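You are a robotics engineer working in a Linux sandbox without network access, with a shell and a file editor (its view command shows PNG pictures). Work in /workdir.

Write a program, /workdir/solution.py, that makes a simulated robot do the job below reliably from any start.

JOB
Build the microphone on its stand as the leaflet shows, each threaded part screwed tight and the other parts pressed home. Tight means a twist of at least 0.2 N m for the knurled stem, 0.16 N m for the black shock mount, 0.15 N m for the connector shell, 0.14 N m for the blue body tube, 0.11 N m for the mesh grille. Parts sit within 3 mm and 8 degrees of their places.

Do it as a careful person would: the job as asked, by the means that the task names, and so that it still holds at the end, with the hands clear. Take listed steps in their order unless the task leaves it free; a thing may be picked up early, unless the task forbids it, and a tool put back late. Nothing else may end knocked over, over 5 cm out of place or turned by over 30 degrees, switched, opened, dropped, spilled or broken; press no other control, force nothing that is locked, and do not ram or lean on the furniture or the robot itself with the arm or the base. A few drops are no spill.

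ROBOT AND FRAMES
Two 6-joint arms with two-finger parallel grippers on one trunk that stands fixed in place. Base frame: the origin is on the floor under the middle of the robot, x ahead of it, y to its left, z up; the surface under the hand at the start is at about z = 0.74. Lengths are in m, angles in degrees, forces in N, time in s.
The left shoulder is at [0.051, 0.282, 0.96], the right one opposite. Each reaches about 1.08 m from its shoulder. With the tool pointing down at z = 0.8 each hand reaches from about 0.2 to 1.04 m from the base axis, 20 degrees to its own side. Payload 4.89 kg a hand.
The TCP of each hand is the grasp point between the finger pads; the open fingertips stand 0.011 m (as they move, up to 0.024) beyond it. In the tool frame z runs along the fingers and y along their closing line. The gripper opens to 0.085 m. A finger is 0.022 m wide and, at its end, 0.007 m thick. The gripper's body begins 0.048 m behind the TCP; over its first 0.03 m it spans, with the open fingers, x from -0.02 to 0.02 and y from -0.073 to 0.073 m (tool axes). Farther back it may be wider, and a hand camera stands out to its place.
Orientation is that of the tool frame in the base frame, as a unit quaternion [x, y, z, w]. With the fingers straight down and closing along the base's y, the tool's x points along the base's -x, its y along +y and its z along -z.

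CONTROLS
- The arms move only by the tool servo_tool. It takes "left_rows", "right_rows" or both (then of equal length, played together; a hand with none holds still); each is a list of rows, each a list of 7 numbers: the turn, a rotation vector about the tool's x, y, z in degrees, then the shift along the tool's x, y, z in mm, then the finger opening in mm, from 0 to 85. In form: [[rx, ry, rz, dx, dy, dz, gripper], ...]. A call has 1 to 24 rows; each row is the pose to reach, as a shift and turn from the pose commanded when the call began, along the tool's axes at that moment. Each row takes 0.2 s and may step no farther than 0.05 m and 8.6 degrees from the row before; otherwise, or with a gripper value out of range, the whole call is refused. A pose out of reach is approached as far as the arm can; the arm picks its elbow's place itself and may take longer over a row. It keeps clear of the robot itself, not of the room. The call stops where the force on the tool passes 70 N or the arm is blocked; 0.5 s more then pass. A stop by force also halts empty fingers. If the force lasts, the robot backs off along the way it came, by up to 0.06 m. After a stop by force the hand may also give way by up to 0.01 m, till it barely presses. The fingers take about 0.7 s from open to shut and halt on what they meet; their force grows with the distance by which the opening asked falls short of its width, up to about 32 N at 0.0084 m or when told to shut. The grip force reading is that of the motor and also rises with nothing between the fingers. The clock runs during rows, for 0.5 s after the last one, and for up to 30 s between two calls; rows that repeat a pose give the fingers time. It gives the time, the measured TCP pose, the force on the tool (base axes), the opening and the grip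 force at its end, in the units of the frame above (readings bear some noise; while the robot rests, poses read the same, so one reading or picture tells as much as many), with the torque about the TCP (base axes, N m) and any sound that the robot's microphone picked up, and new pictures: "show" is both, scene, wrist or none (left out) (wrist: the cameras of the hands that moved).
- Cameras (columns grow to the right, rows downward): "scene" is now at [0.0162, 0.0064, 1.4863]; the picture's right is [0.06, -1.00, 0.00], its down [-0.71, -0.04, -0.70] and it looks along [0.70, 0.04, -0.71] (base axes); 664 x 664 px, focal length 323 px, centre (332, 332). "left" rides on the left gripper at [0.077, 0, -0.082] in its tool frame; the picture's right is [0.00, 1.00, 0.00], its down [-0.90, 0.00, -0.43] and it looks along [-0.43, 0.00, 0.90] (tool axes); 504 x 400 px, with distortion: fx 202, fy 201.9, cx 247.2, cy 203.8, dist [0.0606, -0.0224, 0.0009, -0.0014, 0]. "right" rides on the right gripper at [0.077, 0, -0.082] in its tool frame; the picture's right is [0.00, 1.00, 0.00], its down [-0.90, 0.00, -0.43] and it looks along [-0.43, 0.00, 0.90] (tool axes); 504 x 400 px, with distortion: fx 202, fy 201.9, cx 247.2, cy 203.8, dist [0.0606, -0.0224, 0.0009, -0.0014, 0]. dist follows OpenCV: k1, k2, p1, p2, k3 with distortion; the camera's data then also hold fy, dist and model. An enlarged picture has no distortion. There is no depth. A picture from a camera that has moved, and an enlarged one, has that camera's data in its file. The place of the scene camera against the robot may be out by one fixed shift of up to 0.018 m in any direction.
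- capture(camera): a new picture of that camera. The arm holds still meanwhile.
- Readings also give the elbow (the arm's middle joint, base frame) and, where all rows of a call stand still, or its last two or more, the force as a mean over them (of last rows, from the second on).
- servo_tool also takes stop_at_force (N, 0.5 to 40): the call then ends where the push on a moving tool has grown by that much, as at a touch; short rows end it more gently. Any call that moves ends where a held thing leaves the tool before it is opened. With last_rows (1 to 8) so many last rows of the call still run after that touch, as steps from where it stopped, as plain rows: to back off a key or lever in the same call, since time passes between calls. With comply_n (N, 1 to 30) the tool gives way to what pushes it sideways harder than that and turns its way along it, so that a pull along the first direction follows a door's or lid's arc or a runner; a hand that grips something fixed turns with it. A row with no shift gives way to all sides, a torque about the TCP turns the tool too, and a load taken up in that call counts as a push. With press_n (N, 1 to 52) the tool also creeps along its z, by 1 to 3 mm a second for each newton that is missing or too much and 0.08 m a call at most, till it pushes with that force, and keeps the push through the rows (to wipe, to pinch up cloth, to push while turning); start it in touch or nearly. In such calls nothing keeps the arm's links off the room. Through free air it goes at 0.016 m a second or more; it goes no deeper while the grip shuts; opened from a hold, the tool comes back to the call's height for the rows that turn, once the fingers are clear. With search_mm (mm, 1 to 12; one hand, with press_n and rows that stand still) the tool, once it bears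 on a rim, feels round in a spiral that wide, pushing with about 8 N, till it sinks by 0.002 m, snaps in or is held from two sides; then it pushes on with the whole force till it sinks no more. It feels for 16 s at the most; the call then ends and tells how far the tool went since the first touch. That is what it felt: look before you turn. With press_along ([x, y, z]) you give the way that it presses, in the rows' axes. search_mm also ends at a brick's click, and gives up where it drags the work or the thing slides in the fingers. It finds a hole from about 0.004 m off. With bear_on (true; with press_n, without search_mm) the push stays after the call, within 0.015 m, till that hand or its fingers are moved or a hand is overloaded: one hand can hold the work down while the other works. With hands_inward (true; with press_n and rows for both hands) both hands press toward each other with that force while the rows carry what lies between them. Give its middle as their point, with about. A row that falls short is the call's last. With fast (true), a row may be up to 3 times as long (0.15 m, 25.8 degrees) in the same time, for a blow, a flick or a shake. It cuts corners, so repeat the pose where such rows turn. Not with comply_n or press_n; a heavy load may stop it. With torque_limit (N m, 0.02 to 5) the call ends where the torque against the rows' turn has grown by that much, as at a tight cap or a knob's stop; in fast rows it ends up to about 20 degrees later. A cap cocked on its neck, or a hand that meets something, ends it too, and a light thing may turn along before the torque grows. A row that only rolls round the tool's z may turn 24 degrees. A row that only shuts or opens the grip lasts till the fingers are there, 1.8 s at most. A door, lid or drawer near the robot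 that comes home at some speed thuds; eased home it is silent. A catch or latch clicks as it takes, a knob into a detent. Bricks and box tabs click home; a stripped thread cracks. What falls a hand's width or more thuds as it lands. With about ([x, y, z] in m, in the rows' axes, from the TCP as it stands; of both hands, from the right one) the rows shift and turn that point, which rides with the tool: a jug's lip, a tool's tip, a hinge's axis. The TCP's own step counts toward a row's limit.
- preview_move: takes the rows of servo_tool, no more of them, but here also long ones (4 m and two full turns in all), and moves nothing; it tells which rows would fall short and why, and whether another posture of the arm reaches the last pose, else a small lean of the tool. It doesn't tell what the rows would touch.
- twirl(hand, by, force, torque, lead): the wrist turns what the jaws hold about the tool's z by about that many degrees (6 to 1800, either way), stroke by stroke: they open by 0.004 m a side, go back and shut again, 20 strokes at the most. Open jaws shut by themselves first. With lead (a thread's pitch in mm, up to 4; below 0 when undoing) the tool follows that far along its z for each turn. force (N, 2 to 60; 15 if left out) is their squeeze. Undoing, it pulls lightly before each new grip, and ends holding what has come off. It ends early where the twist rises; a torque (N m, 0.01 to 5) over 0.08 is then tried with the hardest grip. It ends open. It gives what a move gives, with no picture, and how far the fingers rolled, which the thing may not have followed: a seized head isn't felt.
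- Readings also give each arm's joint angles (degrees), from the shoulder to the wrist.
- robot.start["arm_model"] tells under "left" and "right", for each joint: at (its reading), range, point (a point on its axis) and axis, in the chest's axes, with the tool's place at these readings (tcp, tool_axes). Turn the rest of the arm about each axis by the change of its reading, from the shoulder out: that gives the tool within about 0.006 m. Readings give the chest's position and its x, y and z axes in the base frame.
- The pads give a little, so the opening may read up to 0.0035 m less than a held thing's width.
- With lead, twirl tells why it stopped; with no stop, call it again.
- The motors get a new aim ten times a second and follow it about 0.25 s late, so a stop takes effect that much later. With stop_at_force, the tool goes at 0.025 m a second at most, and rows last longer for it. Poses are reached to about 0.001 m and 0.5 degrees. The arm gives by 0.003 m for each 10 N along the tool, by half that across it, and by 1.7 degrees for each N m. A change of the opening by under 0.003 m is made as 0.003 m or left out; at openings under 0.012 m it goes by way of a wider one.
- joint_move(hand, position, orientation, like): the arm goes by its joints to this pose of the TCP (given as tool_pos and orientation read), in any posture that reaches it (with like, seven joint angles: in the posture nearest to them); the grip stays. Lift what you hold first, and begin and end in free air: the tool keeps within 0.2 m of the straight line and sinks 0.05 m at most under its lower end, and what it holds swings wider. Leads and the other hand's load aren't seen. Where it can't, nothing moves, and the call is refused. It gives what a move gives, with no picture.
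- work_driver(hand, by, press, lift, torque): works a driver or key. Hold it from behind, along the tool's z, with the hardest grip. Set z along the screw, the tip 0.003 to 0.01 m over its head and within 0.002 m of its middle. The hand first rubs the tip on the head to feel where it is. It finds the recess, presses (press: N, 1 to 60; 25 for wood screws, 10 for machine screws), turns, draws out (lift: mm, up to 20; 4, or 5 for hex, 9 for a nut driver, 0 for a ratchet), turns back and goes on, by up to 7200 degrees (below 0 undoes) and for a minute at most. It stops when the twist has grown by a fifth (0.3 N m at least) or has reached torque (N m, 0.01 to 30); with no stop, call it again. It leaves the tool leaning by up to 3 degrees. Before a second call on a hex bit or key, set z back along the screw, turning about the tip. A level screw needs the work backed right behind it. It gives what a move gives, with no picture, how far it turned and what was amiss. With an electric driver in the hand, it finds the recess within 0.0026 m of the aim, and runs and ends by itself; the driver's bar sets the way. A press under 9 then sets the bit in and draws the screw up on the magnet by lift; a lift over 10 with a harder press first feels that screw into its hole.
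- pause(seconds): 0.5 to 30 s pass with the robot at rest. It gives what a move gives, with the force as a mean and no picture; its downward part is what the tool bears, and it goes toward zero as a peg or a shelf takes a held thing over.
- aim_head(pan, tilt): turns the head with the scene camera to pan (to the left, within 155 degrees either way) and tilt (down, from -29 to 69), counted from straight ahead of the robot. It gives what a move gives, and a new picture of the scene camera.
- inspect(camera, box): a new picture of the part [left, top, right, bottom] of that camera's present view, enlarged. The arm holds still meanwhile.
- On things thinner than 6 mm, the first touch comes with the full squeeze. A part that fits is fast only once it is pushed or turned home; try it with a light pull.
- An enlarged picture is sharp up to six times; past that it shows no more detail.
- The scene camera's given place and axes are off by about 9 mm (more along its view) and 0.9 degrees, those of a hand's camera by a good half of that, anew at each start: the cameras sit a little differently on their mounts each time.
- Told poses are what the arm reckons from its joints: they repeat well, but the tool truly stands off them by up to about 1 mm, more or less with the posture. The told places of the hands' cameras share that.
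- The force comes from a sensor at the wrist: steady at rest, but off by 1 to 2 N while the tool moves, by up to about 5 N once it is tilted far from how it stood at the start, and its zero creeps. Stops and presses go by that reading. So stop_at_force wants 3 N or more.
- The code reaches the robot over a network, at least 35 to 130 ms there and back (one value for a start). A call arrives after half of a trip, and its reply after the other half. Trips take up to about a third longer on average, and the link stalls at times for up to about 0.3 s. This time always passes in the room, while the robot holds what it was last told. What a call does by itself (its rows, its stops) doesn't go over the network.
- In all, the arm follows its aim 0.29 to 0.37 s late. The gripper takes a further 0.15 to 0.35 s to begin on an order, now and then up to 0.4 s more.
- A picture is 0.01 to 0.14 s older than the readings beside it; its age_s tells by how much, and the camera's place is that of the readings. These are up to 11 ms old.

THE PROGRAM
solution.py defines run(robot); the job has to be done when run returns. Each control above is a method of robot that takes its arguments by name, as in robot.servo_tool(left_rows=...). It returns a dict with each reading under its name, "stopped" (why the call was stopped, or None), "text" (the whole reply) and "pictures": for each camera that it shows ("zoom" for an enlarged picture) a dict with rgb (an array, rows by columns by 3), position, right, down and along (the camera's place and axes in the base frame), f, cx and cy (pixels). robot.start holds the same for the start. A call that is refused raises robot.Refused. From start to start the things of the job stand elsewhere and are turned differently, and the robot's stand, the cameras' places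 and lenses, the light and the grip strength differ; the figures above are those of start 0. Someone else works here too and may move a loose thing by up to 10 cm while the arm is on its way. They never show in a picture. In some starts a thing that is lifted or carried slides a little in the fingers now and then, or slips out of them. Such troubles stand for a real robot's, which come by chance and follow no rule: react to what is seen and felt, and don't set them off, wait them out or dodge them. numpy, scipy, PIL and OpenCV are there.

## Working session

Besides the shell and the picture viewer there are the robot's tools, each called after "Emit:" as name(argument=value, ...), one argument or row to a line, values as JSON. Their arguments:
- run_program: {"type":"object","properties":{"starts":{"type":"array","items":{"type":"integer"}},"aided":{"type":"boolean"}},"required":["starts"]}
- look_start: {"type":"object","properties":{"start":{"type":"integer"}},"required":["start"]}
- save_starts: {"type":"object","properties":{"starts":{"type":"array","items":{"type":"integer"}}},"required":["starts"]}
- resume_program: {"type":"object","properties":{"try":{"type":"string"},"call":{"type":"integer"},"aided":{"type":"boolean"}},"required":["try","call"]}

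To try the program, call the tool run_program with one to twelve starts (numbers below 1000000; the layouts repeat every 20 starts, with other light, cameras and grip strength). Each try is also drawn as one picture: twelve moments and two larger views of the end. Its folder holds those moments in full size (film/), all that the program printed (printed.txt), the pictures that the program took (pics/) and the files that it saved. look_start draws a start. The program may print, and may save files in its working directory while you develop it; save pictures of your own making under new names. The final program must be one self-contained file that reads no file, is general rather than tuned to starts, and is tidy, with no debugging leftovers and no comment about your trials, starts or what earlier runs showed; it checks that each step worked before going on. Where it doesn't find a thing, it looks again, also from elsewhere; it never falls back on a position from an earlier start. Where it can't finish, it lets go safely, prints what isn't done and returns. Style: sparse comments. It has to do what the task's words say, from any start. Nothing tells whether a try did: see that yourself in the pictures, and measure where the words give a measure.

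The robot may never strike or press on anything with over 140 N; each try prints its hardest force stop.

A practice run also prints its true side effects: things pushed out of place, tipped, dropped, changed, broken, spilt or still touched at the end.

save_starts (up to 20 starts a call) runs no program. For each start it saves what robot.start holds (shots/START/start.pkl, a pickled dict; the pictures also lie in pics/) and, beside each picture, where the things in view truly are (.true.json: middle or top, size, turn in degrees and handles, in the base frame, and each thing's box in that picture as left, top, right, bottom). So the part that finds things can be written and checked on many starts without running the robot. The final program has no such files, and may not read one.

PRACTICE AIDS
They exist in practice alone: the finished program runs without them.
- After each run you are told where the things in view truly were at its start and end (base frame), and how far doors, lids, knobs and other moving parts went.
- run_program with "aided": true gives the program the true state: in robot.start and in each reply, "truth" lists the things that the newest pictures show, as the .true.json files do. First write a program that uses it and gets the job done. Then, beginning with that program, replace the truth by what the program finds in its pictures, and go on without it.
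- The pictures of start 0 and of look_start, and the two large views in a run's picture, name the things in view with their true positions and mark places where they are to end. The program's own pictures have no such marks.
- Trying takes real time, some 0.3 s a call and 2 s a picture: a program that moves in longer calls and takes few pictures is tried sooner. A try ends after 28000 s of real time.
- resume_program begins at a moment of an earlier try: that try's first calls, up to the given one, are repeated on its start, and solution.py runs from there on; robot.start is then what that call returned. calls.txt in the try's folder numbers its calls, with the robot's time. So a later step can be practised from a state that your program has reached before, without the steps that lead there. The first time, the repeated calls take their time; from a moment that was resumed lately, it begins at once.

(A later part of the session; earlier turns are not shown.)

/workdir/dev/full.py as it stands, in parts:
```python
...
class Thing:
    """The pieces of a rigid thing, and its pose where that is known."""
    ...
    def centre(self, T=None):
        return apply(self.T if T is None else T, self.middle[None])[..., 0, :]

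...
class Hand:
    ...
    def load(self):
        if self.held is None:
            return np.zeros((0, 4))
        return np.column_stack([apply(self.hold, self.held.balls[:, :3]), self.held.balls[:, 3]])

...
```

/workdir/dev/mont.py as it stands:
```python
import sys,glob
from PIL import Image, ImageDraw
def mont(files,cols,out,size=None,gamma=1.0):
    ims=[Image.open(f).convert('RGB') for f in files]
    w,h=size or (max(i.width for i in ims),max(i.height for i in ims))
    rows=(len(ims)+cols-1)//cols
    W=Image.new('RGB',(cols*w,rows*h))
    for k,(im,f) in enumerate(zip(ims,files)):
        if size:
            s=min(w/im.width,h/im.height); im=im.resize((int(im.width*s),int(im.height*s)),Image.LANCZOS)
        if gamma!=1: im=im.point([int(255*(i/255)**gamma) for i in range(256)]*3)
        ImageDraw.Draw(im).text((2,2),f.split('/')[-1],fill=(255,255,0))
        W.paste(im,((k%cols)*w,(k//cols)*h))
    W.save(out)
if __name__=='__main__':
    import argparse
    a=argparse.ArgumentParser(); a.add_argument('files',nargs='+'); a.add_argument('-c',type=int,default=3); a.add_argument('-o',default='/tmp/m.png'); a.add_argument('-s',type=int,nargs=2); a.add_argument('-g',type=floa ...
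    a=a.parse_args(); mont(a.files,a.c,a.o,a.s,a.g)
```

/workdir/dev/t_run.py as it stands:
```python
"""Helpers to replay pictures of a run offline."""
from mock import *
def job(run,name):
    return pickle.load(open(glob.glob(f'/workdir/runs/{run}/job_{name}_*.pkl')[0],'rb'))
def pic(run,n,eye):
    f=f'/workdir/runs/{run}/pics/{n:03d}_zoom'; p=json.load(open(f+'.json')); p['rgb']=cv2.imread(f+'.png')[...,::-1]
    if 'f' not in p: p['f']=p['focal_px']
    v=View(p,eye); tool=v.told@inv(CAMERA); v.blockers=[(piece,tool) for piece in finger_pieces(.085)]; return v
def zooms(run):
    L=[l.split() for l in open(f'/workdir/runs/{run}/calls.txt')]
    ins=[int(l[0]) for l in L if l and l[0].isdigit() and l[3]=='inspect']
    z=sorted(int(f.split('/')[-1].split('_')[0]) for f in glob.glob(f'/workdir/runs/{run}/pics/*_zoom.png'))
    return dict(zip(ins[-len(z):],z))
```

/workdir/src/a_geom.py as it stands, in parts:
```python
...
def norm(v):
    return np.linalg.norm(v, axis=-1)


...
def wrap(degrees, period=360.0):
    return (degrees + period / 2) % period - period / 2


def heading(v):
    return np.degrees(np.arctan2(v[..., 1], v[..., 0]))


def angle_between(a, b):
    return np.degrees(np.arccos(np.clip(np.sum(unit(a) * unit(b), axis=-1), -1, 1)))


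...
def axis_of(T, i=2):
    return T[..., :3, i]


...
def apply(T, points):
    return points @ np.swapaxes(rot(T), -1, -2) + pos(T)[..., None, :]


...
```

View /tmp/a.png

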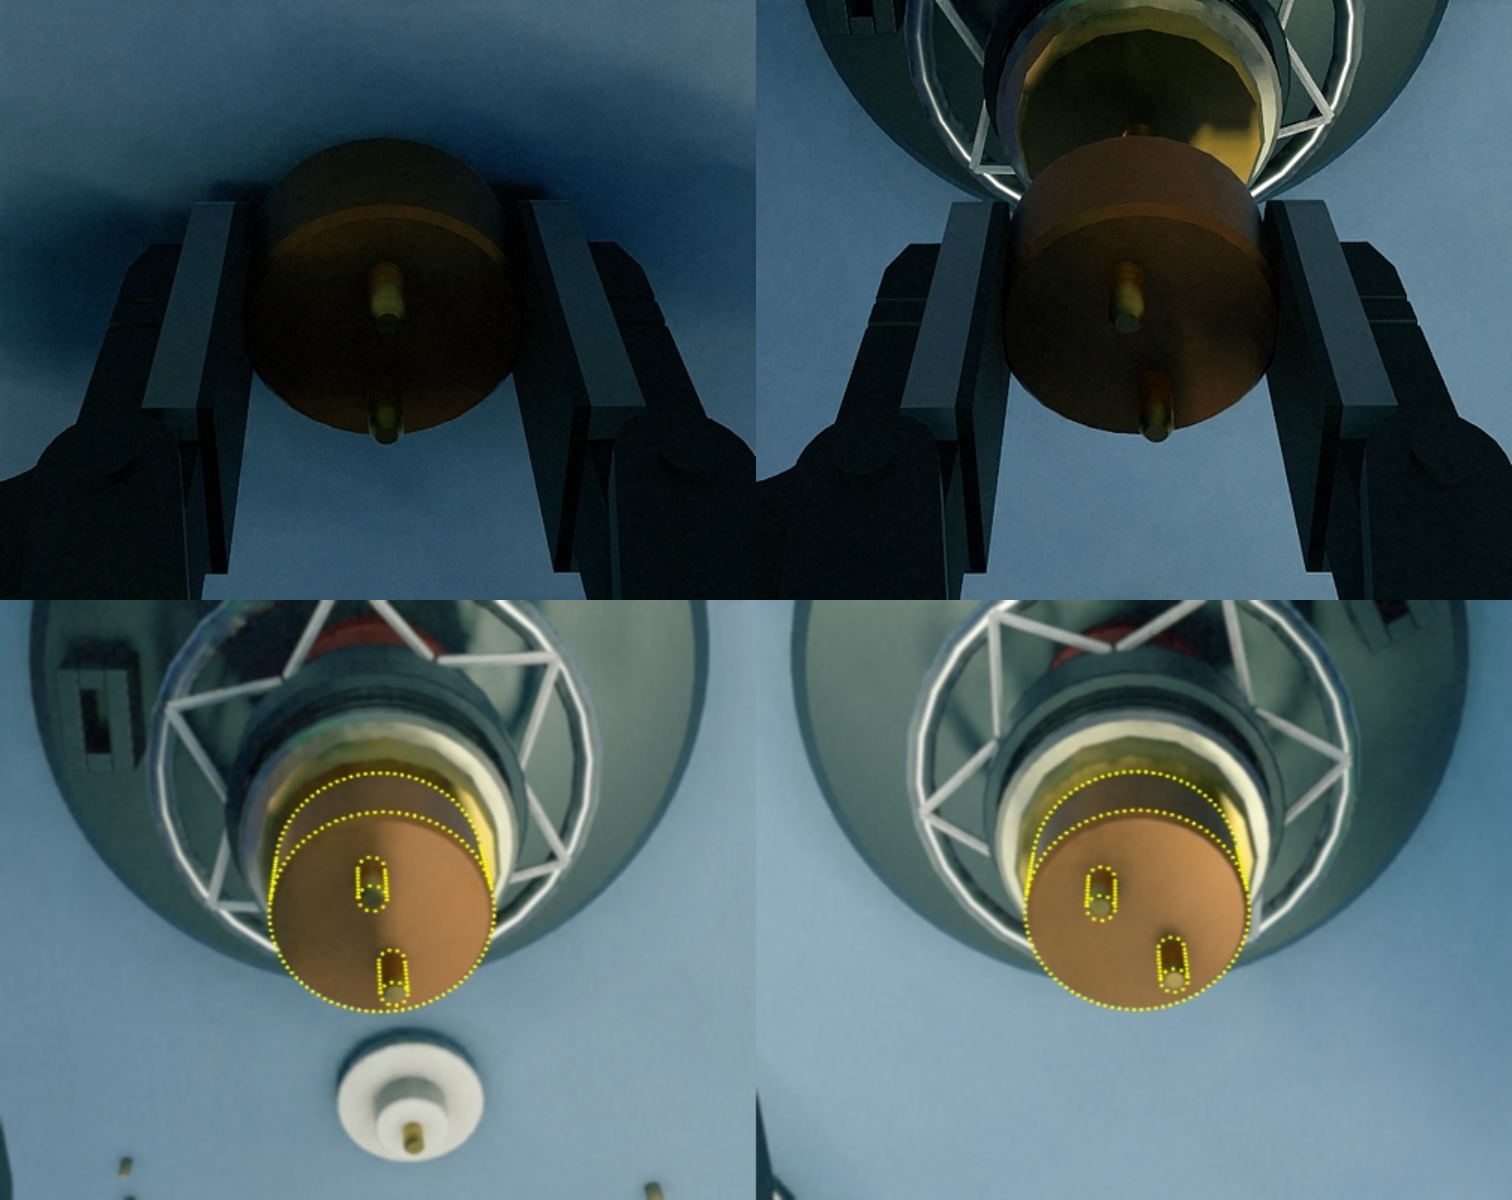

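```bash
cd /workdir/dev; cat > t_holds.py <<'EOF'
from mock import *
R=[]
for f in sorted(glob.glob('/workdir/runs/*/holds.pkl')):
    H=pickle.load(open(f,'rb')); last=None
    for h in H:
        if h['kind']=='take': last=h; first=True; continue
        if last is None or h['truth'] is None or last['truth'] is None: continue
        R.append((f.split('/')[-2],last,h,first)); first=False
def true_shift(a,b):
    c=[apply(inv(x['tool']),np.array([x['truth']['centre']]))[0] for x in (a,b)]
    return (c[1]-c[0])/MM
if __name__=='__main__':
    np.set_printoptions(precision=1,suppress=True,linewidth=200)
    print(len(R),sum(r[3] for r in R))
    for run,a,b,first in R:
        if not first: continue
        th=Thing(a['name']); d=true_shift(a,b); est=(th.centre(b['hold'])-th.centre(a['hold']))/MM
        Ta,Tb=a['tool']@a['hold'],b['tool']@a['hold']
        up=angle_between(axis_of(Tb),EZ)
        dy=wrap(heading(axis_of(Tb,0))-b['truth']['yaw'],180)-wrap(heading(axis_of(Ta,0))-a['truth']['yaw'],180) if up<10 and angle_between(axis_of(Ta),EZ)<10 else 0
        dt=b['truth']['tilt']-up
        if norm(d)>1.8 or abs(wrap(dy,180))>3 or abs(dt)>3 or norm(est)>1.3: print(run,b['n'],a['name'],'true',d,'est',est,'dyaw %.0f dtilt %.0f'%(wrap(dy,180),dt),'estrot %.0f'%gap(a['hold'],b['hold'])[1],'lean %.0f'%angle_between(axis_of(a['tool']),-EZ))
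EOF
python t_holds.py
```

```text
263 152
045_start0 277 mount true [-0.4  0.4  4.6] est [-0.  0.  4.] dyaw 1 dtilt -0 estrot 0 lean 0
045_start0 359 shell true [-0.1  0.6  0.5] est [0. 0. 0.] dyaw -4 dtilt -0 estrot 0 lean 0
045_start3 277 mount true [0.3 0.1 2.1] est [0.  0.  2.8] dyaw 1 dtilt -0 estrot 0 lean 0
045_start5 86 grille true [-0.6  0.3 -0. ] est [-0.4  0.   4.4] dyaw 0 dtilt 1 estrot 0 lean 40
045_start5 283 mount true [-0.2 -0.3  5.3] est [0.  0.  5.2] dyaw 0 dtilt -0 estrot 0 lean 0
045_start5 365 shell true [0.7 0.2 0.2] est [0. 0. 0.] dyaw 7 dtilt -0 estrot 0 lean 0
050_start0 109 stem true [-0.3  0.6  0.4] est [1.3 0.  1.5] dyaw 0 dtilt -0 estrot 0 lean 40
050_start0 225 stem true [ 0.2 -1.1 -0.5] est [0. 0. 0.] dyaw -3 dtilt -0 estrot 0 lean 0
050_start0 629 transformer true [0.7 0.2 3.3] est [0.  0.  3.6] dyaw -0 dtilt -0 estrot 0 lean 0
050_start0 1045 capsule true [-0.5 -0.1  0.1] est [0. 0. 0.] dyaw -1 dtilt 8 estrot 0 lean 8
050_start18 594 circuit board true [-0.8 -0.1  1.1] est [ 0.4 -0.   1.5] dyaw 0 dtilt -4 estrot 3 lean 2
050_start18 934 capsule true [ 0.6 -0.2 11.8] est [-0.   0.  13.6] dyaw 0 dtilt 4 estrot 0 lean 0
050_start18 1007 grille true [-1.2 -0.9  0.8] est [-2.1  0.   2.4] dyaw 0 dtilt 1 estrot 0 lean 52
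050_start3 168 stem true [0.8 1.1 2.1] est [0. 0. 0.] dyaw 0 dtilt 2 estrot 0 lean 50
050_start5 86 grille true [ 0.1 -0.9 -0.4] est [-0.5  0.   5.2] dyaw 0 dtilt 1 estrot 0 lean 40
050_start5 401 shell true [0.7 0.8 0.3] est [0. 0. 0.] dyaw 4 dtilt -0 estrot 0 lean 1
050_start5 692 tube true [0.2 0.1 5.1] est [0.  0.  4.4] dyaw -3 dtilt -0 estrot 0 lean 0
050_start5 967 capsule true [-0.3 -0.3  0.4] est [-0.1  0.  -0.4] dyaw 1 dtilt 9 estrot 0 lean 9
057_start1 133 stem true [ 1.1 -1.   0.5] est [-0.4  0.   4.8] dyaw 0 dtilt -0 estrot 0 lean 40
057_start1 450 transformer true [0.4 1.1 0.1] est [-0.   0.   0.8] dyaw -12 dtilt -0 estrot 0 lean 0
057_start1 497 circuit board true [ 0.  -0.1  1. ] est [0.  0.  1.2] dyaw 0 dtilt -3 estrot 0 lean 2
057_start1 532 circuit board true [-1.8 -0.1 -1.4] est [-1.2  0.  -1. ] dyaw 0 dtilt 2 estrot 0 lean 42
057_start1 1521 circuit board true [-0.5 -0.4  3.5] est [0. 0. 0.] dyaw -0 dtilt -0 estrot 0 lean 0
057_start2 974 capsule true [-0.9  0.4 -0.3] est [ 2.5  0.  -0.7] dyaw -1 dtilt -0 estrot 21 lean 0
057_start2 1028 capsule true [-0.6  0.6  0.7] est [-0.5  0.  -4. ] dyaw 21 dtilt 68 estrot 0 lean 10
057_start2 1268 capsule true [-0.7 -0.6  0.2] est [ 2.7  0.  -0.5] dyaw 0 dtilt 63 estrot 24 lean 10
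057_start2 1323 capsule true [-0.9  0.8 -0.6] est [ 0.2  0.  -4. ] dyaw -7 dtilt 78 estrot 0 lean 3
057_start3 332 mount true [0.2 0.2 5.8] est [0. 0. 6.] dyaw 1 dtilt 1 estrot 0 lean 0
057_start3 959 grille true [0.2 0.2 0.4] est [0. 0. 0.] dyaw -4 dtilt -0 estrot 0 lean 0
057_start4 473 transformer true [-1.4 -0.9  0.8] est [0. 0. 0.] dyaw 1 dtilt -0 estrot 0 lean 0
057_start4 604 tube true [ 0.4 -0.5  0.3] est [ 1.9  0.  -0.7] dyaw 0 dtilt -0 estrot 0 lean 20
057_start4 799 capsule true [0.1 0.2 0.3] est [-0.   0.   1.6] dyaw 0 dtilt -0 estrot 0 lean 45
057_start4 842 capsule true [-0.8 -0.5 -0.4] est [ 3.1  0.  -0.6] dyaw 0 dtilt 1 estrot 24 lean 0
057_start4 902 capsule true [1.  0.6 0.2] est [ 1.5  0.  -1.2] dyaw 0 dtilt 79 estrot 11 lean 4
057_start4 960 capsule true [ 0.1 -0.2 -0.6] est [ 2.3  0.  -2.2] dyaw -1 dtilt 80 estrot 18 lean 5
057_start4 1017 capsule true [ 0.2  0.  -0.7] est [ 2.   0.  -1.5] dyaw 5 dtilt 71 estrot 18 lean 5
```

```bash
cd /workdir/runs; for s in 2 3 4; do echo == $s; grep -n -B7 -A12 -m1 '!!' 057_start$s/log.txt | cut -c1-190; done; sed -n '1470,1478p' 057_start1/calls.txt; ls 057_start1 | grep -v -E '^o[0-9]'; cd ../dev; python - <<'EOF'
from t_holds import *
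for run,a,b,first in R:
    if first and a['name'] in('transformer','shell') and a['truth']['tilt']==0:
        Ta,Tb=a['tool']@a['hold'],b['tool']@a['hold']
        print(a['name'],run,'line in truth frame %.0f -> %.0f'%tuple(wrap(heading(axis_of(x['tool'],1))-x['truth']['yaw'],180) for x in (a,b)),'roll %.0f'%gap(a['tool'],b['tool'])[1],'w %.1f %.1f'%(a['width']/MM,b['width']/MM))
EOF
```

```text
== 2
52- 293   746    yaws [('foot', 83.0), ('stem', 70.0)]
53- 295   751  . servo {'torque_limit': 0.42}   z65.9 F [2.7, 11.9, 0.9] tz 0.06 j6 -175.4 w25.6
54- 298   754    yaws [('foot', 83.0), ('stem', 70.0)]
55- 300   756  . servo {'torque_limit': 0.16}  stopped in row 2 ( z65.9 F [0.9, 1.1, 0.4] tz -0.28 j6 -152.4 w25.6
56- 303   759    yaws [('foot', 83.0), ('stem', 70.0)]
57- 305   763  . servo {'torque_limit': 0.42}   z65.6 F [5.0, 10.9, -0.6] tz 0.07 j6 -175.2 w25.6
58- 308   766    yaws [('foot', 83.0), ('stem', 70.0)]
59: 311   771 !! in build_in the left hand fell short ['build_in', 'release', 'line', 'follow', 'fail']
60- 320   778 surveyed; missing []
61- 326   791 stack left m[0.6  0.56] err [-0.07  1.13] yaw -0.2
62- 333   803 upright stem m[0.54 0.56] err [-0.27  1.13  0.45] tilt 0/0 over seat [ 0.21 -0.05]
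63- 341   814 took stem w25.6 f 29.9 marks 585 err [-0.4   1.28  0.55] tilt 0/0
64- 344   828  . twirl 840.0 + 0.0 the twist at the w z61.1 j6 84.4 w38.4
65- 347   838  . servo {'torque_limit': 0.42}   z60.9 F [3.7, 2.2, 0.0] tz 0.3 j6 60.9 w25.6
66- 350   841    yaws [('foot', 83.0), ('stem', 66.0)]
67- 352   843  . servo {'torque_limit': 0.16}  stopped in row 2 ( z61.3 F [0.6, 0.5, -0.1] tz -0.34 j6 83.1 w25.6
68- 355   846    yaws [('foot', 83.0), ('stem', 67.0)]
69- 357   856  . servo {'torque_limit': 0.42}  stopped in row 23  z61.1 F [-0.8, 0.4, 2.7] tz -0.03 j6 62.9 w25.6
70- 360   858    yaws [('foot', 83.0), ('stem', 65.0)]
71- 362   868  . servo {'torque_limit': 0.42}  stopped in row 24  z61.0 F [-0.6, 0.2, 0.3] tz -0.04 j6 62.3 w25.2
== 3
6-  60   152 surveyed; missing []
7-  60   152 ===== damper cpu 120
8-  67   197 sight right circuit board m[0.48 0.55] [0.15 0.66] err [ 0.45 -0.29 -0.51] tilt 77/76 yaw 0.3
9-  67   197 shift circuit board right cost 6.0 lean 16->70 tilt 0 w30 to [ 0.48 -0.05]
10-  75   211 took circuit board w30.0 f 33.9 marks 927 err [ 0.2  -0.55 -0.41] tilt 77/77 yaw 2.4
11-  81   227   hold 0.40/0.42 err [0.11 0.07 0.57] tilt 0/2 yaw 2.8
12-  97   261 stack left m[0.63 0.59] err [-0.17  0.02] yaw -0.1
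13: 104   274 !! in sight the damper is not where it was ['sight', 'lose']
14- 112   279 surveyed; missing []
15- 119   296 stack left m[0.63 0.77] err [0.04 0.14] yaw -0.2
16- 126   309 sight left damper m[0.9  0.88] [1.94 2.01] err [-0.08 -0.39 -0.4 ] tilt 0/0
17- 134   321 took damper w38.9 f 27.2 marks 540 err [ 0.22 -0.39 -0.2 ] tilt 0/0
18- 138   328   hover m[0.75] [ 0.13 -0.08 -0.  ]
19- 140   330   hold 0.61/0.65 err [-0.14 -0.24 -1.  ] tilt 0/0
20- 148   343   hop [-0.3   0.34 -4.7 ]  [-0.2  0.2  0.2]
21- 150   344   SLID 0.41/0.44 [ 0.   0.  -0.4] 0.0 err [-0.28 -0.51 -0.7 ] tilt 0/0
22- 152   352  . servo {'press_n': 14}   z43.3 F [-2.3, 2.2, 15.2] tz -0.01 j6 -45.1 w41.5
23- 163   371 upright damper m[0.82 0.84] err [ 0.18 -0.01  0.09] tilt 0/0 over seat [ 0.22 -0.51]
24- 163   371 ===== stem cpu 132
25- 170   384 sight left stem m[0.62 0.71] [0.85 0.88] err [-0.03 -0.25 -0.  ] tilt 90/90
== 4
12-  94   207   hop [ 0.04 -0.05 -4.4 ]  [ 0.4 -0.1  0.1]
13-  96   208   SLID 0.54/0.57 [-0.   0.   0.4] 0.0 err [-0.51  0.94  0.1 ] tilt 0/0
14-  98   215  . servo {'press_n': 14}   z44.0 F [-2.4, 1.6, 13.1] tz 0.0 j6 -51.8 w42.0
15- 109   234 upright damper m[0.79 0.8 ] err [-0.36  1.24  0.25] tilt 0/0 over seat [ 0.27 -0.35]
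16- 109   234 ===== stem cpu 41
17- 116   247 sight left stem m[0.74 0.62] [0.96 0.98] err [-0.86  0.53  0.  ] tilt 90/90
18- 116   247 shift stem left cost 4.1 lean 20->70 tilt 0 w26 to [0.83 0.22]
19: 123   266 !! in take the fingers did not get hold of the stem ['take', 'fail']
20- 134   279    tube err [ 3.09  2.84 -0.1 ] tilt 90/90
21- 134   279    grille err [1.67 4.66 0.25] tilt 90/90
22- 134   279    stem err [-8.08 -4.34  0.  ] tilt 90/90
23- 134   279 surveyed; missing []
24- 141   300 sight left stem m[0.6 0.5] [0.69 0.72] err [-0.85  1.09  0.  ] tilt 90/90
25- 141   300 shift stem left cost 3.1 lean 40->50 tilt 0 w26 to [0.79 0.28]
26- 149   315 took stem w26.1 f 32.3 marks 615 err [0.08 0.18 0.1 ] tilt 90/90
27- 154   325   SLID 0.43/0.48 [0.52 0.   0.61] 0.0 err [ 0.31  0.51 -0.67] tilt 0/0
28- 168   351 stack left m[0.69 0.69] err [-0.32  2.18] yaw 0.0
29- 175   364 sight left stem m[0.66 0.58] [0.77 0.79] err [-1.19  1.04  0.  ] tilt 0/0
30- 183   375 took stem w26.1 f 31.8 marks 627 err [-0.68  1.84  0.2 ] tilt 0/0
31- 187   382   hover m[0.67] [ 0.   -0.39 -0.  ]
1470 3077.5 s servo_tool
1471 3079.4 s servo_tool
1472 3081.5 s servo_tool
1473 3083.2 s servo_tool
1474 3084.5 s servo_tool
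1475 3085.9 s pause
1476 3087.8 s servo_tool
1477 3092.4 s servo_tool
1478 3093.3 s servo_tool
calls.txt
film
film.png
holds.pkl
job_circuitboard_473.pkl
job_damper_61.pkl
job_mount_228.pkl
job_shell_317.pkl
job_stem_113.pkl
job_transformer_415.pkl
log.txt
pics
printed.txt
solution.py
shell 045_start0 line in truth frame -60 -> -64 roll 50 w 48.0 48.0
transformer 045_start0 line in truth frame 15 -> 16 roll 5 w 33.6 33.6
shell 045_start18 line in truth frame 84 -> 84 roll 0 w 47.5 47.5
transformer 045_start18 line in truth frame -17 -> -17 roll 113 w 33.7 33.7
shell 045_start3 line in truth frame -70 -> -70 roll 24 w 47.3 47.3
transformer 045_start3 line in truth frame -15 -> -15 roll 27 w 33.6 33.6
shell 045_start5 line in truth frame 32 -> 39 roll 32 w 48.1 47.3
transformer 045_start5 line in truth frame 44 -> 45 roll 21 w 34.0 34.0
shell 050_start0 line in truth frame 60 -> 60 roll 5 w 48.0 48.0
transformer 050_start0 line in truth frame 75 -> 75 roll 179 w 33.6 33.6
shell 050_start18 line in truth frame -6 -> -6 roll 1 w 47.5 47.5
transformer 050_start18 line in truth frame 60 -> 60 roll 116 w 33.7 33.7
shell 050_start3 line in truth frame -70 -> -70 roll 24 w 47.3 47.3
transformer 050_start3 line in truth frame -45 -> -45 roll 27 w 34.0 34.0
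shell 050_start5 line in truth frame -58 -> -54 roll 47 w 48.1 47.5
transformer 050_start5 line in truth frame -75 -> -76 roll 21 w 33.5 33.5
shell 057_start1 line in truth frame 65 -> 65 roll 30 w 47.6 47.6
transformer 057_start1 line in truth frame 90 -> 78 roll 65 w 34.0 33.2
shell 057_start2 line in truth frame -88 -> -89 roll 67 w 48.0 48.0
transformer 057_start2 line in truth frame 0 -> -0 roll 90 w 34.0 34.0
shell 057_start3 line in truth frame 20 -> 20 roll 40 w 47.3 47.3
transformer 057_start3 line in truth frame -75 -> -75 roll 27 w 33.6 33.6
shell 057_start4 line in truth frame -25 -> -25 roll 44 w 47.7 47.7
transformer 057_start4 line in truth frame 0 -> 1 roll 118 w 33.9 33.9
```

```bash
cd /workdir/runs; sed -n 25,76p 057_start2/log.txt | cut -c1-170; cat ../src/b_arm.py
```

```text
 173   387 ===== stem cpu 82
 180   399 sight left stem m[0.45 0.44] [0.5 0.5] err [0.23 0.06 0.  ] tilt 90/90
 180   399 shift stem left cost 3.1 lean 40->50 tilt 0 w26 to [0.63 0.11]
 188   418 took stem w25.6 f 32.0 marks 405 err [0.1  0.79 0.1 ] tilt 90/90
 192   427   SLID 0.47/0.51 [-0.31  0.   -0.26] 0.0 err [-0.62  1.05  0.03] tilt 0/0
 206   453 stack left m[0.66 0.56] err [0.26 0.43] yaw -0.2
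 213   465 sight left stem m[0.46 0.51] [0.44 0.47] err [-0.81  0.83  0.  ] tilt 0/0
 221   476 took stem w25.6 f 33.0 marks 588 err [-0.81  0.45  0.  ] tilt 0/0
 225   483   hover m[0.73] [-0.47 -0.15  0.  ]
 227   484   SLID 0.57/0.60 [ 0.   0.  -0.4] 0.0 err [-0.07  0.48  0.5 ] tilt 0/0
 235   498   hop [-0.1  -0.21 -4.9 ]  [-0.5  0.8 -0.7]
 237   499   hold 0.47/0.47 err [-0.87  0.28  0.1 ] tilt 0/0
 255   685  . servo {'torque_limit': 0.16}   z66.1 F [0.2, -0.8, -0.2] tz -0.02 j6 -175.5 w25.6
 258   690    yaws [('foot', 83.0), ('stem', -43.0)]
 260   697  . servo {'torque_limit': 0.16}   z65.5 F [-0.2, 1.4, -0.3] tz 0.01 j6 -175.3 w26.0
 263   701    yaws [('foot', 83.0), ('stem', -139.0)]
 265   708  . servo {'torque_limit': 0.16}   z65.7 F [-0.7, -0.8, -0.3] tz 0.01 j6 -175.4 w25.6
 268   713    yaws [('foot', 83.0), ('stem', 125.0)]
 270   718  . servo {'torque_limit': 0.16}  stopped in row 13  z65.9 F [-0.5, 1.4, 1.0] tz -0.17 j6 -127.9 w25.6
 273   722    yaws [('foot', 83.0), ('stem', 79.0)]
 275   726  . servo {'torque_limit': 0.42}   z66.0 F [2.7, 8.7, 0.9] tz 0.05 j6 -175.5 w25.6
 278   729    yaws [('foot', 83.0), ('stem', 76.0)]
 280   731  . servo {'torque_limit': 0.16}  stopped in row 2 ( z65.8 F [0.8, 0.8, 0.4] tz -0.19 j6 -152.8 w25.6
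 283   734    yaws [('foot', 83.0), ('stem', 73.0)]
 285   738  . servo {'torque_limit': 0.42}   z65.7 F [3.2, 9.7, 0.2] tz 0.06 j6 -175.5 w25.6
 288   741    yaws [('foot', 83.0), ('stem', 73.0)]
 290   744  . servo {'torque_limit': 0.16}  stopped in row 2 ( z66.0 F [-0.2, 1.2, 0.4] tz -0.29 j6 -152.5 w25.6
 293   746    yaws [('foot', 83.0), ('stem', 70.0)]
 295   751  . servo {'torque_limit': 0.42}   z65.9 F [2.7, 11.9, 0.9] tz 0.06 j6 -175.4 w25.6
 298   754    yaws [('foot', 83.0), ('stem', 70.0)]
 300   756  . servo {'torque_limit': 0.16}  stopped in row 2 ( z65.9 F [0.9, 1.1, 0.4] tz -0.28 j6 -152.4 w25.6
 303   759    yaws [('foot', 83.0), ('stem', 70.0)]
 305   763  . servo {'torque_limit': 0.42}   z65.6 F [5.0, 10.9, -0.6] tz 0.07 j6 -175.2 w25.6
 308   766    yaws [('foot', 83.0), ('stem', 70.0)]
 311   771 !! in build_in the left hand fell short ['build_in', 'release', 'line', 'follow', 'fail']
 320   778 surveyed; missing []
 326   791 stack left m[0.6  0.56] err [-0.07  1.13] yaw -0.2
 333   803 upright stem m[0.54 0.56] err [-0.27  1.13  0.45] tilt 0/0 over seat [ 0.21 -0.05]
 341   814 took stem w25.6 f 29.9 marks 585 err [-0.4   1.28  0.55] tilt 0/0
 344   828  . twirl 840.0 + 0.0 the twist at the w z61.1 j6 84.4 w38.4
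 347   838  . servo {'torque_limit': 0.42}   z60.9 F [3.7, 2.2, 0.0] tz 0.3 j6 60.9 w25.6
 350   841    yaws [('foot', 83.0), ('stem', 66.0)]
 352   843  . servo {'torque_limit': 0.16}  stopped in row 2 ( z61.3 F [0.6, 0.5, -0.1] tz -0.34 j6 83.1 w25.6
 355   846    yaws [('foot', 83.0), ('stem', 67.0)]
 357   856  . servo {'torque_limit': 0.42}  stopped in row 23  z61.1 F [-0.8, 0.4, 2.7] tz -0.03 j6 62.9 w25.6
 360   858    yaws [('foot', 83.0), ('stem', 65.0)]
 362   868  . servo {'torque_limit': 0.42}  stopped in row 24  z61.0 F [-0.6, 0.2, 0.3] tz -0.04 j6 62.3 w25.2
 365   871    yaws [('foot', 83.0), ('stem', 64.0)]
 375   886 upright stem m[0.54 0.54] err [-0.4   1.12  0.56] tilt 0/0 over seat [0.33 0.06]
 375   886 ===== mount cpu 96
 382   898 stack left m[0.54 0.55] err [-0.29  1.19] yaw -0.2
 389   910 sight left mount m[0.39 0.39] [0.65 0.64] err [-0.8   0.87  0.2 ] tilt 0/0
# ---------------------------------------------------------------- the robot's body

CAMERA = pose([0.077, 0, -0.082], turn(EY, -25.45) @ turn(EZ, 90))
WIDEST = 0.085
PARKED = np.array([0.38, 0.4, 1.33])
HAND_OUTLINE = np.array([(0, 0, 0, 30), (0, 40, -5, 28), (0, -40, -5, 28), (0, 45, -60, 42), (0, -45, -60, 42),
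                         (0, 0, -105, 62), (0, 0, -170, 48), (82, 0, -101, 28)]) * MM


def fingertip(opening):
    """How far the fingertips stand beyond the TCP."""
    return np.sqrt(0.057 ** 2 - (opening / 2 - 0.0058) ** 2) - 0.0327


def ball_row(a, b, radius, count):
    return [(*(np.array(a) + s * np.subtract(b, a)), radius) for s in np.linspace(0, 1, count)]


def finger_corners(opening):
    return np.array([(x, side * (opening / 2 + y), fingertip(opening))
                     for x in (-11 * MM, 11 * MM) for y in (0, 7.5 * MM) for side in (-1, 1)])


def finger_pieces(opening):
    half, tip = opening / 2 / MM, fingertip(opening) / MM
    return [Box("black", (26, 18, 70), (0, side * (half + 8), tip - 34)) for side in (-1, 1)]


def finger_balls(opening):
    half, tip, balls = opening / 2 / MM, fingertip(opening) / MM, []
    for side in (-1, 1):
        for x in (-7.5, 0, 7.5):
            balls += ball_row((x, side * (half + 3.7), tip - 3.7), (x, side * (half + 3.7), tip - 34), 3.7, 6)
        for x in (-3.5, 3.5):
            balls += ball_row((x, side * (half + 9), tip - 11), (x, side * (half + 9), tip - 34), 5, 4)
    return np.array(balls) * MM


def hand_balls(opening):
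    half, tip, balls = opening / 2 / MM, fingertip(opening) / MM, []
    for side in (-1, 1):
        for x in (-7, 7):
            balls += ball_row((x, side * (half + 8), tip - 45), (x, side * (half + 22), tip - 51), 10, 2)
            balls += ball_row((x, side * (half + 22), tip - 51), (x, side * 61, -80), 11, 4)[1:]
        for x in (-10, 10):
            balls += ball_row((x, side * (half + 7), tip - 48), (x, side * 14, -78), 10, 4)
        balls += ball_row((0, side * 12, -68), (0, side * 22, -88), 22, 2)
    balls += ball_row((0, 0, -128), (0, 0, -190), 43, 4)
    balls += [(82, 0, -101, 26), (55, 0, -113, 14), (-42, 0, -97, 22), (-42, 0, -112, 22)]
    return np.array(balls) * MM


class Chain:
    """Kinematics of one arm with its elbow up; the right arm is the mirror image of the left."""

    def __init__(self, model, chest):
        point, axis = np.array(model["point"]), np.array(model["axis"])
        self.mirror = np.array([1, np.sign(point[0, 1]), 1])
        self.base = (point[0] + chest) * self.mirror
        self.limits = np.delete(np.array(model["range"]), 2, axis=0)
        across = axis[1]
        flat = lambda v: norm(v - across * (v @ across))
        self.upper, self.fore = flat(point[3] - point[1]), flat(point[4] - point[3])
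        self.offset = abs((point[5] - point[0]) @ across)
        self.link = abs((point[6] - point[5]) @ axis[5])
        self.tool = abs((np.array(model["tcp"]) - point[5]) @ axis[6])

    def inverse(self, T):
        """Joint angles for poses, and how far they stay from limits and singularities, in degrees."""
        x, z = axis_of(T, 0) * self.mirror, axis_of(T) * self.mirror
        w = pos(T) * self.mirror - self.tool * z - self.base
        r = np.maximum(norm(w[..., :2]), self.offset + 1e-6)
        pan = np.arctan2(w[..., 1], w[..., 0]) + np.arcsin(self.offset / r)
        e, n = self._plane(pan)
        dip = np.arctan2(-np.sum(z * e, -1), -z[..., 2])
        link = e * np.cos(dip)[..., None] - EZ * np.sin(dip)[..., None]
        w = w - self.link * link
        out, up = np.sum(w * e, -1), w[..., 2]
        bend = (out ** 2 + up ** 2 - self.upper ** 2 - self.fore ** 2) / (2 * self.upper * self.fore)
        elbow = np.arccos(np.clip(bend, -1, 1))
        lift = np.arctan2(out, up) - np.arctan2(self.fore * np.sin(elbow), self.upper + self.fore * np.cos(elbow))
        q = np.degrees(np.stack([
            -pan, lift, elbow, lift + elbow - dip, np.arccos(np.clip(-np.sum(z * n, -1), -1, 1)),
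            np.arctan2(np.sum(x * np.cross(z, link), -1), -np.sum(x * link, -1))], axis=-1))
        slack = np.minimum(q - self.limits[:, 0], self.limits[:, 1] - q).min(axis=-1)
        for room in (q[..., 2] - 12, 157.5 - q[..., 2], q[..., 4] - 10, 145 - q[..., 4], (r - 0.2) * 500):
            slack = np.minimum(slack, room)
        return q, slack

    @staticmethod
    def _plane(pan):
        c, s, o = np.cos(pan), np.sin(pan), np.zeros_like(pan)
        return np.stack([c, s, o], -1), np.stack([-s, c, o], -1)

    def _joints(self, q):
        a = np.radians(q)[..., None]
        e, n = self._plane(-a[..., 0, 0])
        lift, fore = a[..., 1, :], a[..., 1, :] + a[..., 2, :]
        dip = fore - a[..., 3, :]
        elbow = self.base + self.upper * (e * np.sin(lift) + EZ * np.cos(lift))
        wrist = elbow + self.fore * (e * np.sin(fore) + EZ * np.cos(fore))
        link = e * np.cos(dip) - EZ * np.sin(dip)
        z = -(e * np.sin(dip) + EZ * np.cos(dip)) * np.sin(a[..., 4, :]) - n * np.cos(a[..., 4, :])
        x = -link * np.cos(a[..., 5, :]) + np.cross(z, link) * np.sin(a[..., 5, :])
        return n, elbow, wrist, link, z, x

    def forward(self, q):
        n, _, wrist, link, z, x = self._joints(q)
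        p = wrist - self.offset * n + self.link * link + self.tool * z
        x, z = x * self.mirror, z * self.mirror
        return pose(p * self.mirror, np.stack([x, np.cross(z, x), z], axis=-1))

    def balls(self, q):
        """Centres and radii of balls that cover the arm's links."""
        n, elbow, wrist, link, z, _ = self._joints(q)
        corner = wrist - self.offset * n
        head = corner + self.link * link
        rods = [(self.base - 0.138 * n, elbow - 0.138 * n, 0.07, 7), (elbow - 0.16 * n, elbow, 0.07, 3),
                (elbow, wrist, 0.052, 11), (wrist + 0.025 * n, corner, 0.054, 5),
                (corner - 0.025 * link, head, 0.052, 4), (head - 0.025 * z, head + 0.04 * z, 0.052, 3)]
        centres = [a + s * (b - a) for a, b, _, count in rods for s in np.linspace(0, 1, count)]
        return np.stack(centres, axis=-2) * self.mirror, np.repeat([r[2] for r in rods], [r[3] for r in rods])
```

```bash
cd /workdir/runs; ls 057_start4 | grep -E '^o01[0-4]'; sed -n 112,126p 057_start4/calls.txt; cd ../dev; python - <<'EOF'
from t_run import *
z=zooms('057_start4'); print({k:v for k,v in z.items() if 105<k<150})
EOF
python mont.py ../runs/057_start4/o0116*.jpg ../runs/057_start4/o0141*.jpg -c 1 -o /tmp/a.png
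```

```text
o0109_updamper.jpg
o0116_sightstem.jpg
o0141_sightstem.jpg
112 238.3 s inspect
113 243.1 s servo_tool
114 246.1 s servo_tool
115 247.2 s pause
116 247.2 s inspect
117 255.7 s servo_tool
118 257.8 s servo_tool
119 258.9 s pause
120 259.8 s servo_tool
121 263.2 s servo_tool
122 264.3 s pause
123 265.6 s servo_tool
124 267.0 s servo_tool
125 270.1 s servo_tool
126 274.9 s servo_tool
{109: 133, 112: 137, 116: 141, 129: 156, 130: 157, 131: 158, 132: 159, 133: 160, 134: 161, 137: 164, 141: 169, 149: 178}
```

View /tmp/a.png

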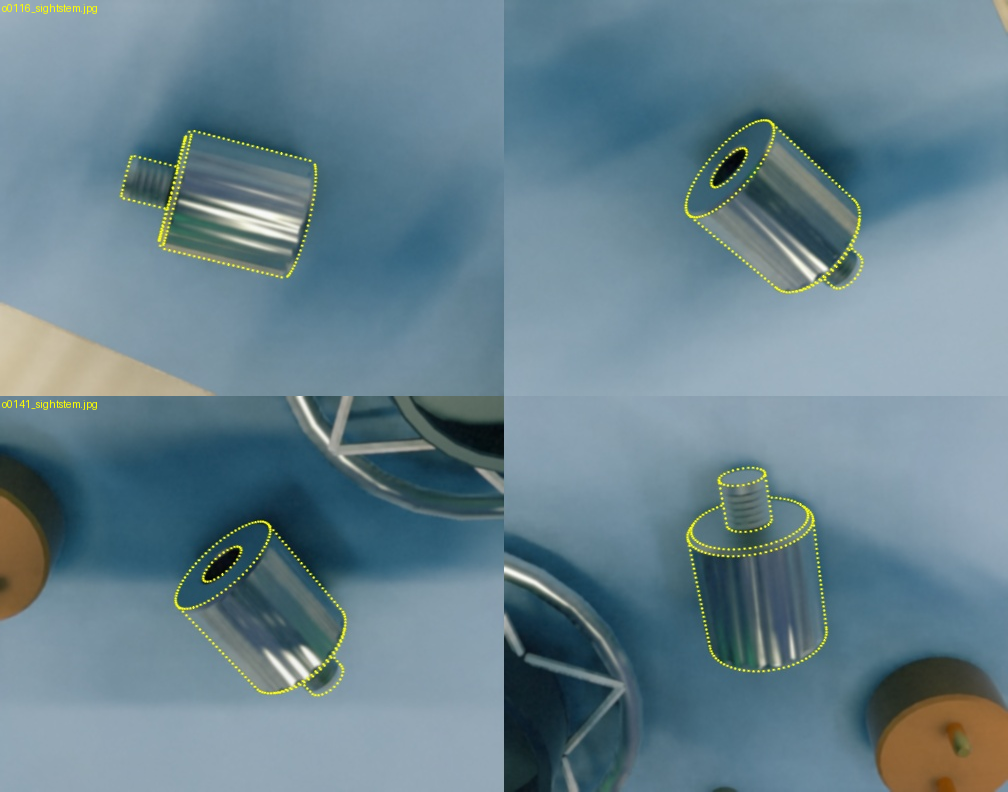

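```bash
cd /workdir/runs; sed -n 238,312p 057_start2/calls.txt | awk '{printf "%s:%s:%s ", $1,$2,substr($4,1,5)}'; echo; python - <<'EOF'
import json,glob,numpy as np,pickle
for f in sorted(glob.glob('057_start2/pics/*_left.json')):
    n=int(f.split('/')[-1][:3]) if f.split('/')[-1][3]=='_' else 9999
    if 270<n<400:
        p=json.load(open(f)); print(n,'%.0f'%np.degrees(np.arctan2(p['right'][1],p['right'][0])),end='; ')
st=pickle.load(open('/workdir/shots/0/start.pkl','rb')); print(st['arm_model']['left']['range'])
EOF
```

```text
238:500.6:servo 239:501.9:servo 240:525.0:twirl 241:527.4:servo 242:550.5:twirl 243:552.9:servo 244:576.3:twirl 245:578.7:servo 246:602.5:twirl 247:604.8:servo 248:628.5:twirl 249:630.8:servo 250:654.3:twirl 251:656.6:servo 252:680.0:twirl 253:682.4:servo 254:683.9:servo 255:685.0:servo 256:686.4:servo 257:689.7:servo 258:689.8:captu 259:691.3:servo 260:696.8:servo 261:698.0:servo 262:701.3:servo 263:701.4:captu 264:702.7:servo 265:708.2:servo 266:709.6:servo 267:712.9:servo 268:712.9:captu 269:714.5:servo 270:718.2:servo 271:719.6:servo 272:721.5:servo 273:721.5:captu 274:723.1:servo 275:725.8:servo 276:727.6:servo 277:728.9:servo 278:729.0:captu 279:730.3:servo 280:731.2:servo 281:732.6:servo 282:733.9:servo 283:734.0:captu 284:735.3:servo 285:737.9:servo 286:739.6:servo 287:741.1:servo 288:741.2:captu 289:742.7:servo 290:743.6:servo 291:745.0:servo 292:746.3:servo 293:746.4:captu 294:747.9:servo 295:750.8:servo 296:752.6:servo 297:753.9:servo 298:754.0:captu 299:755.3:servo 300:756.2:servo 301:757.6:servo 302:758.9:servo 303:759.0:captu 304:760.3:servo 305:763.2:servo 306:765.0:servo 307:766.3:servo 308:766.4:captu 309:767.3:servo 310:768.6:pause 311:770.6:servo 312:775.4:servo 
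300 -21; 305 -21; 310 -21; 315 -112; 321 -93; 326 -112; 331 -93; 336 -112; 341 -93; 346 -111; 352 -93; 395 143; [[-170.0, 170.0], [-95.0, 112.0], [0.0, 0.0], [2.0, 164.0], [-66.0, 273.0], [-170.0, 170.0], [-175.0, 175.0]]
```

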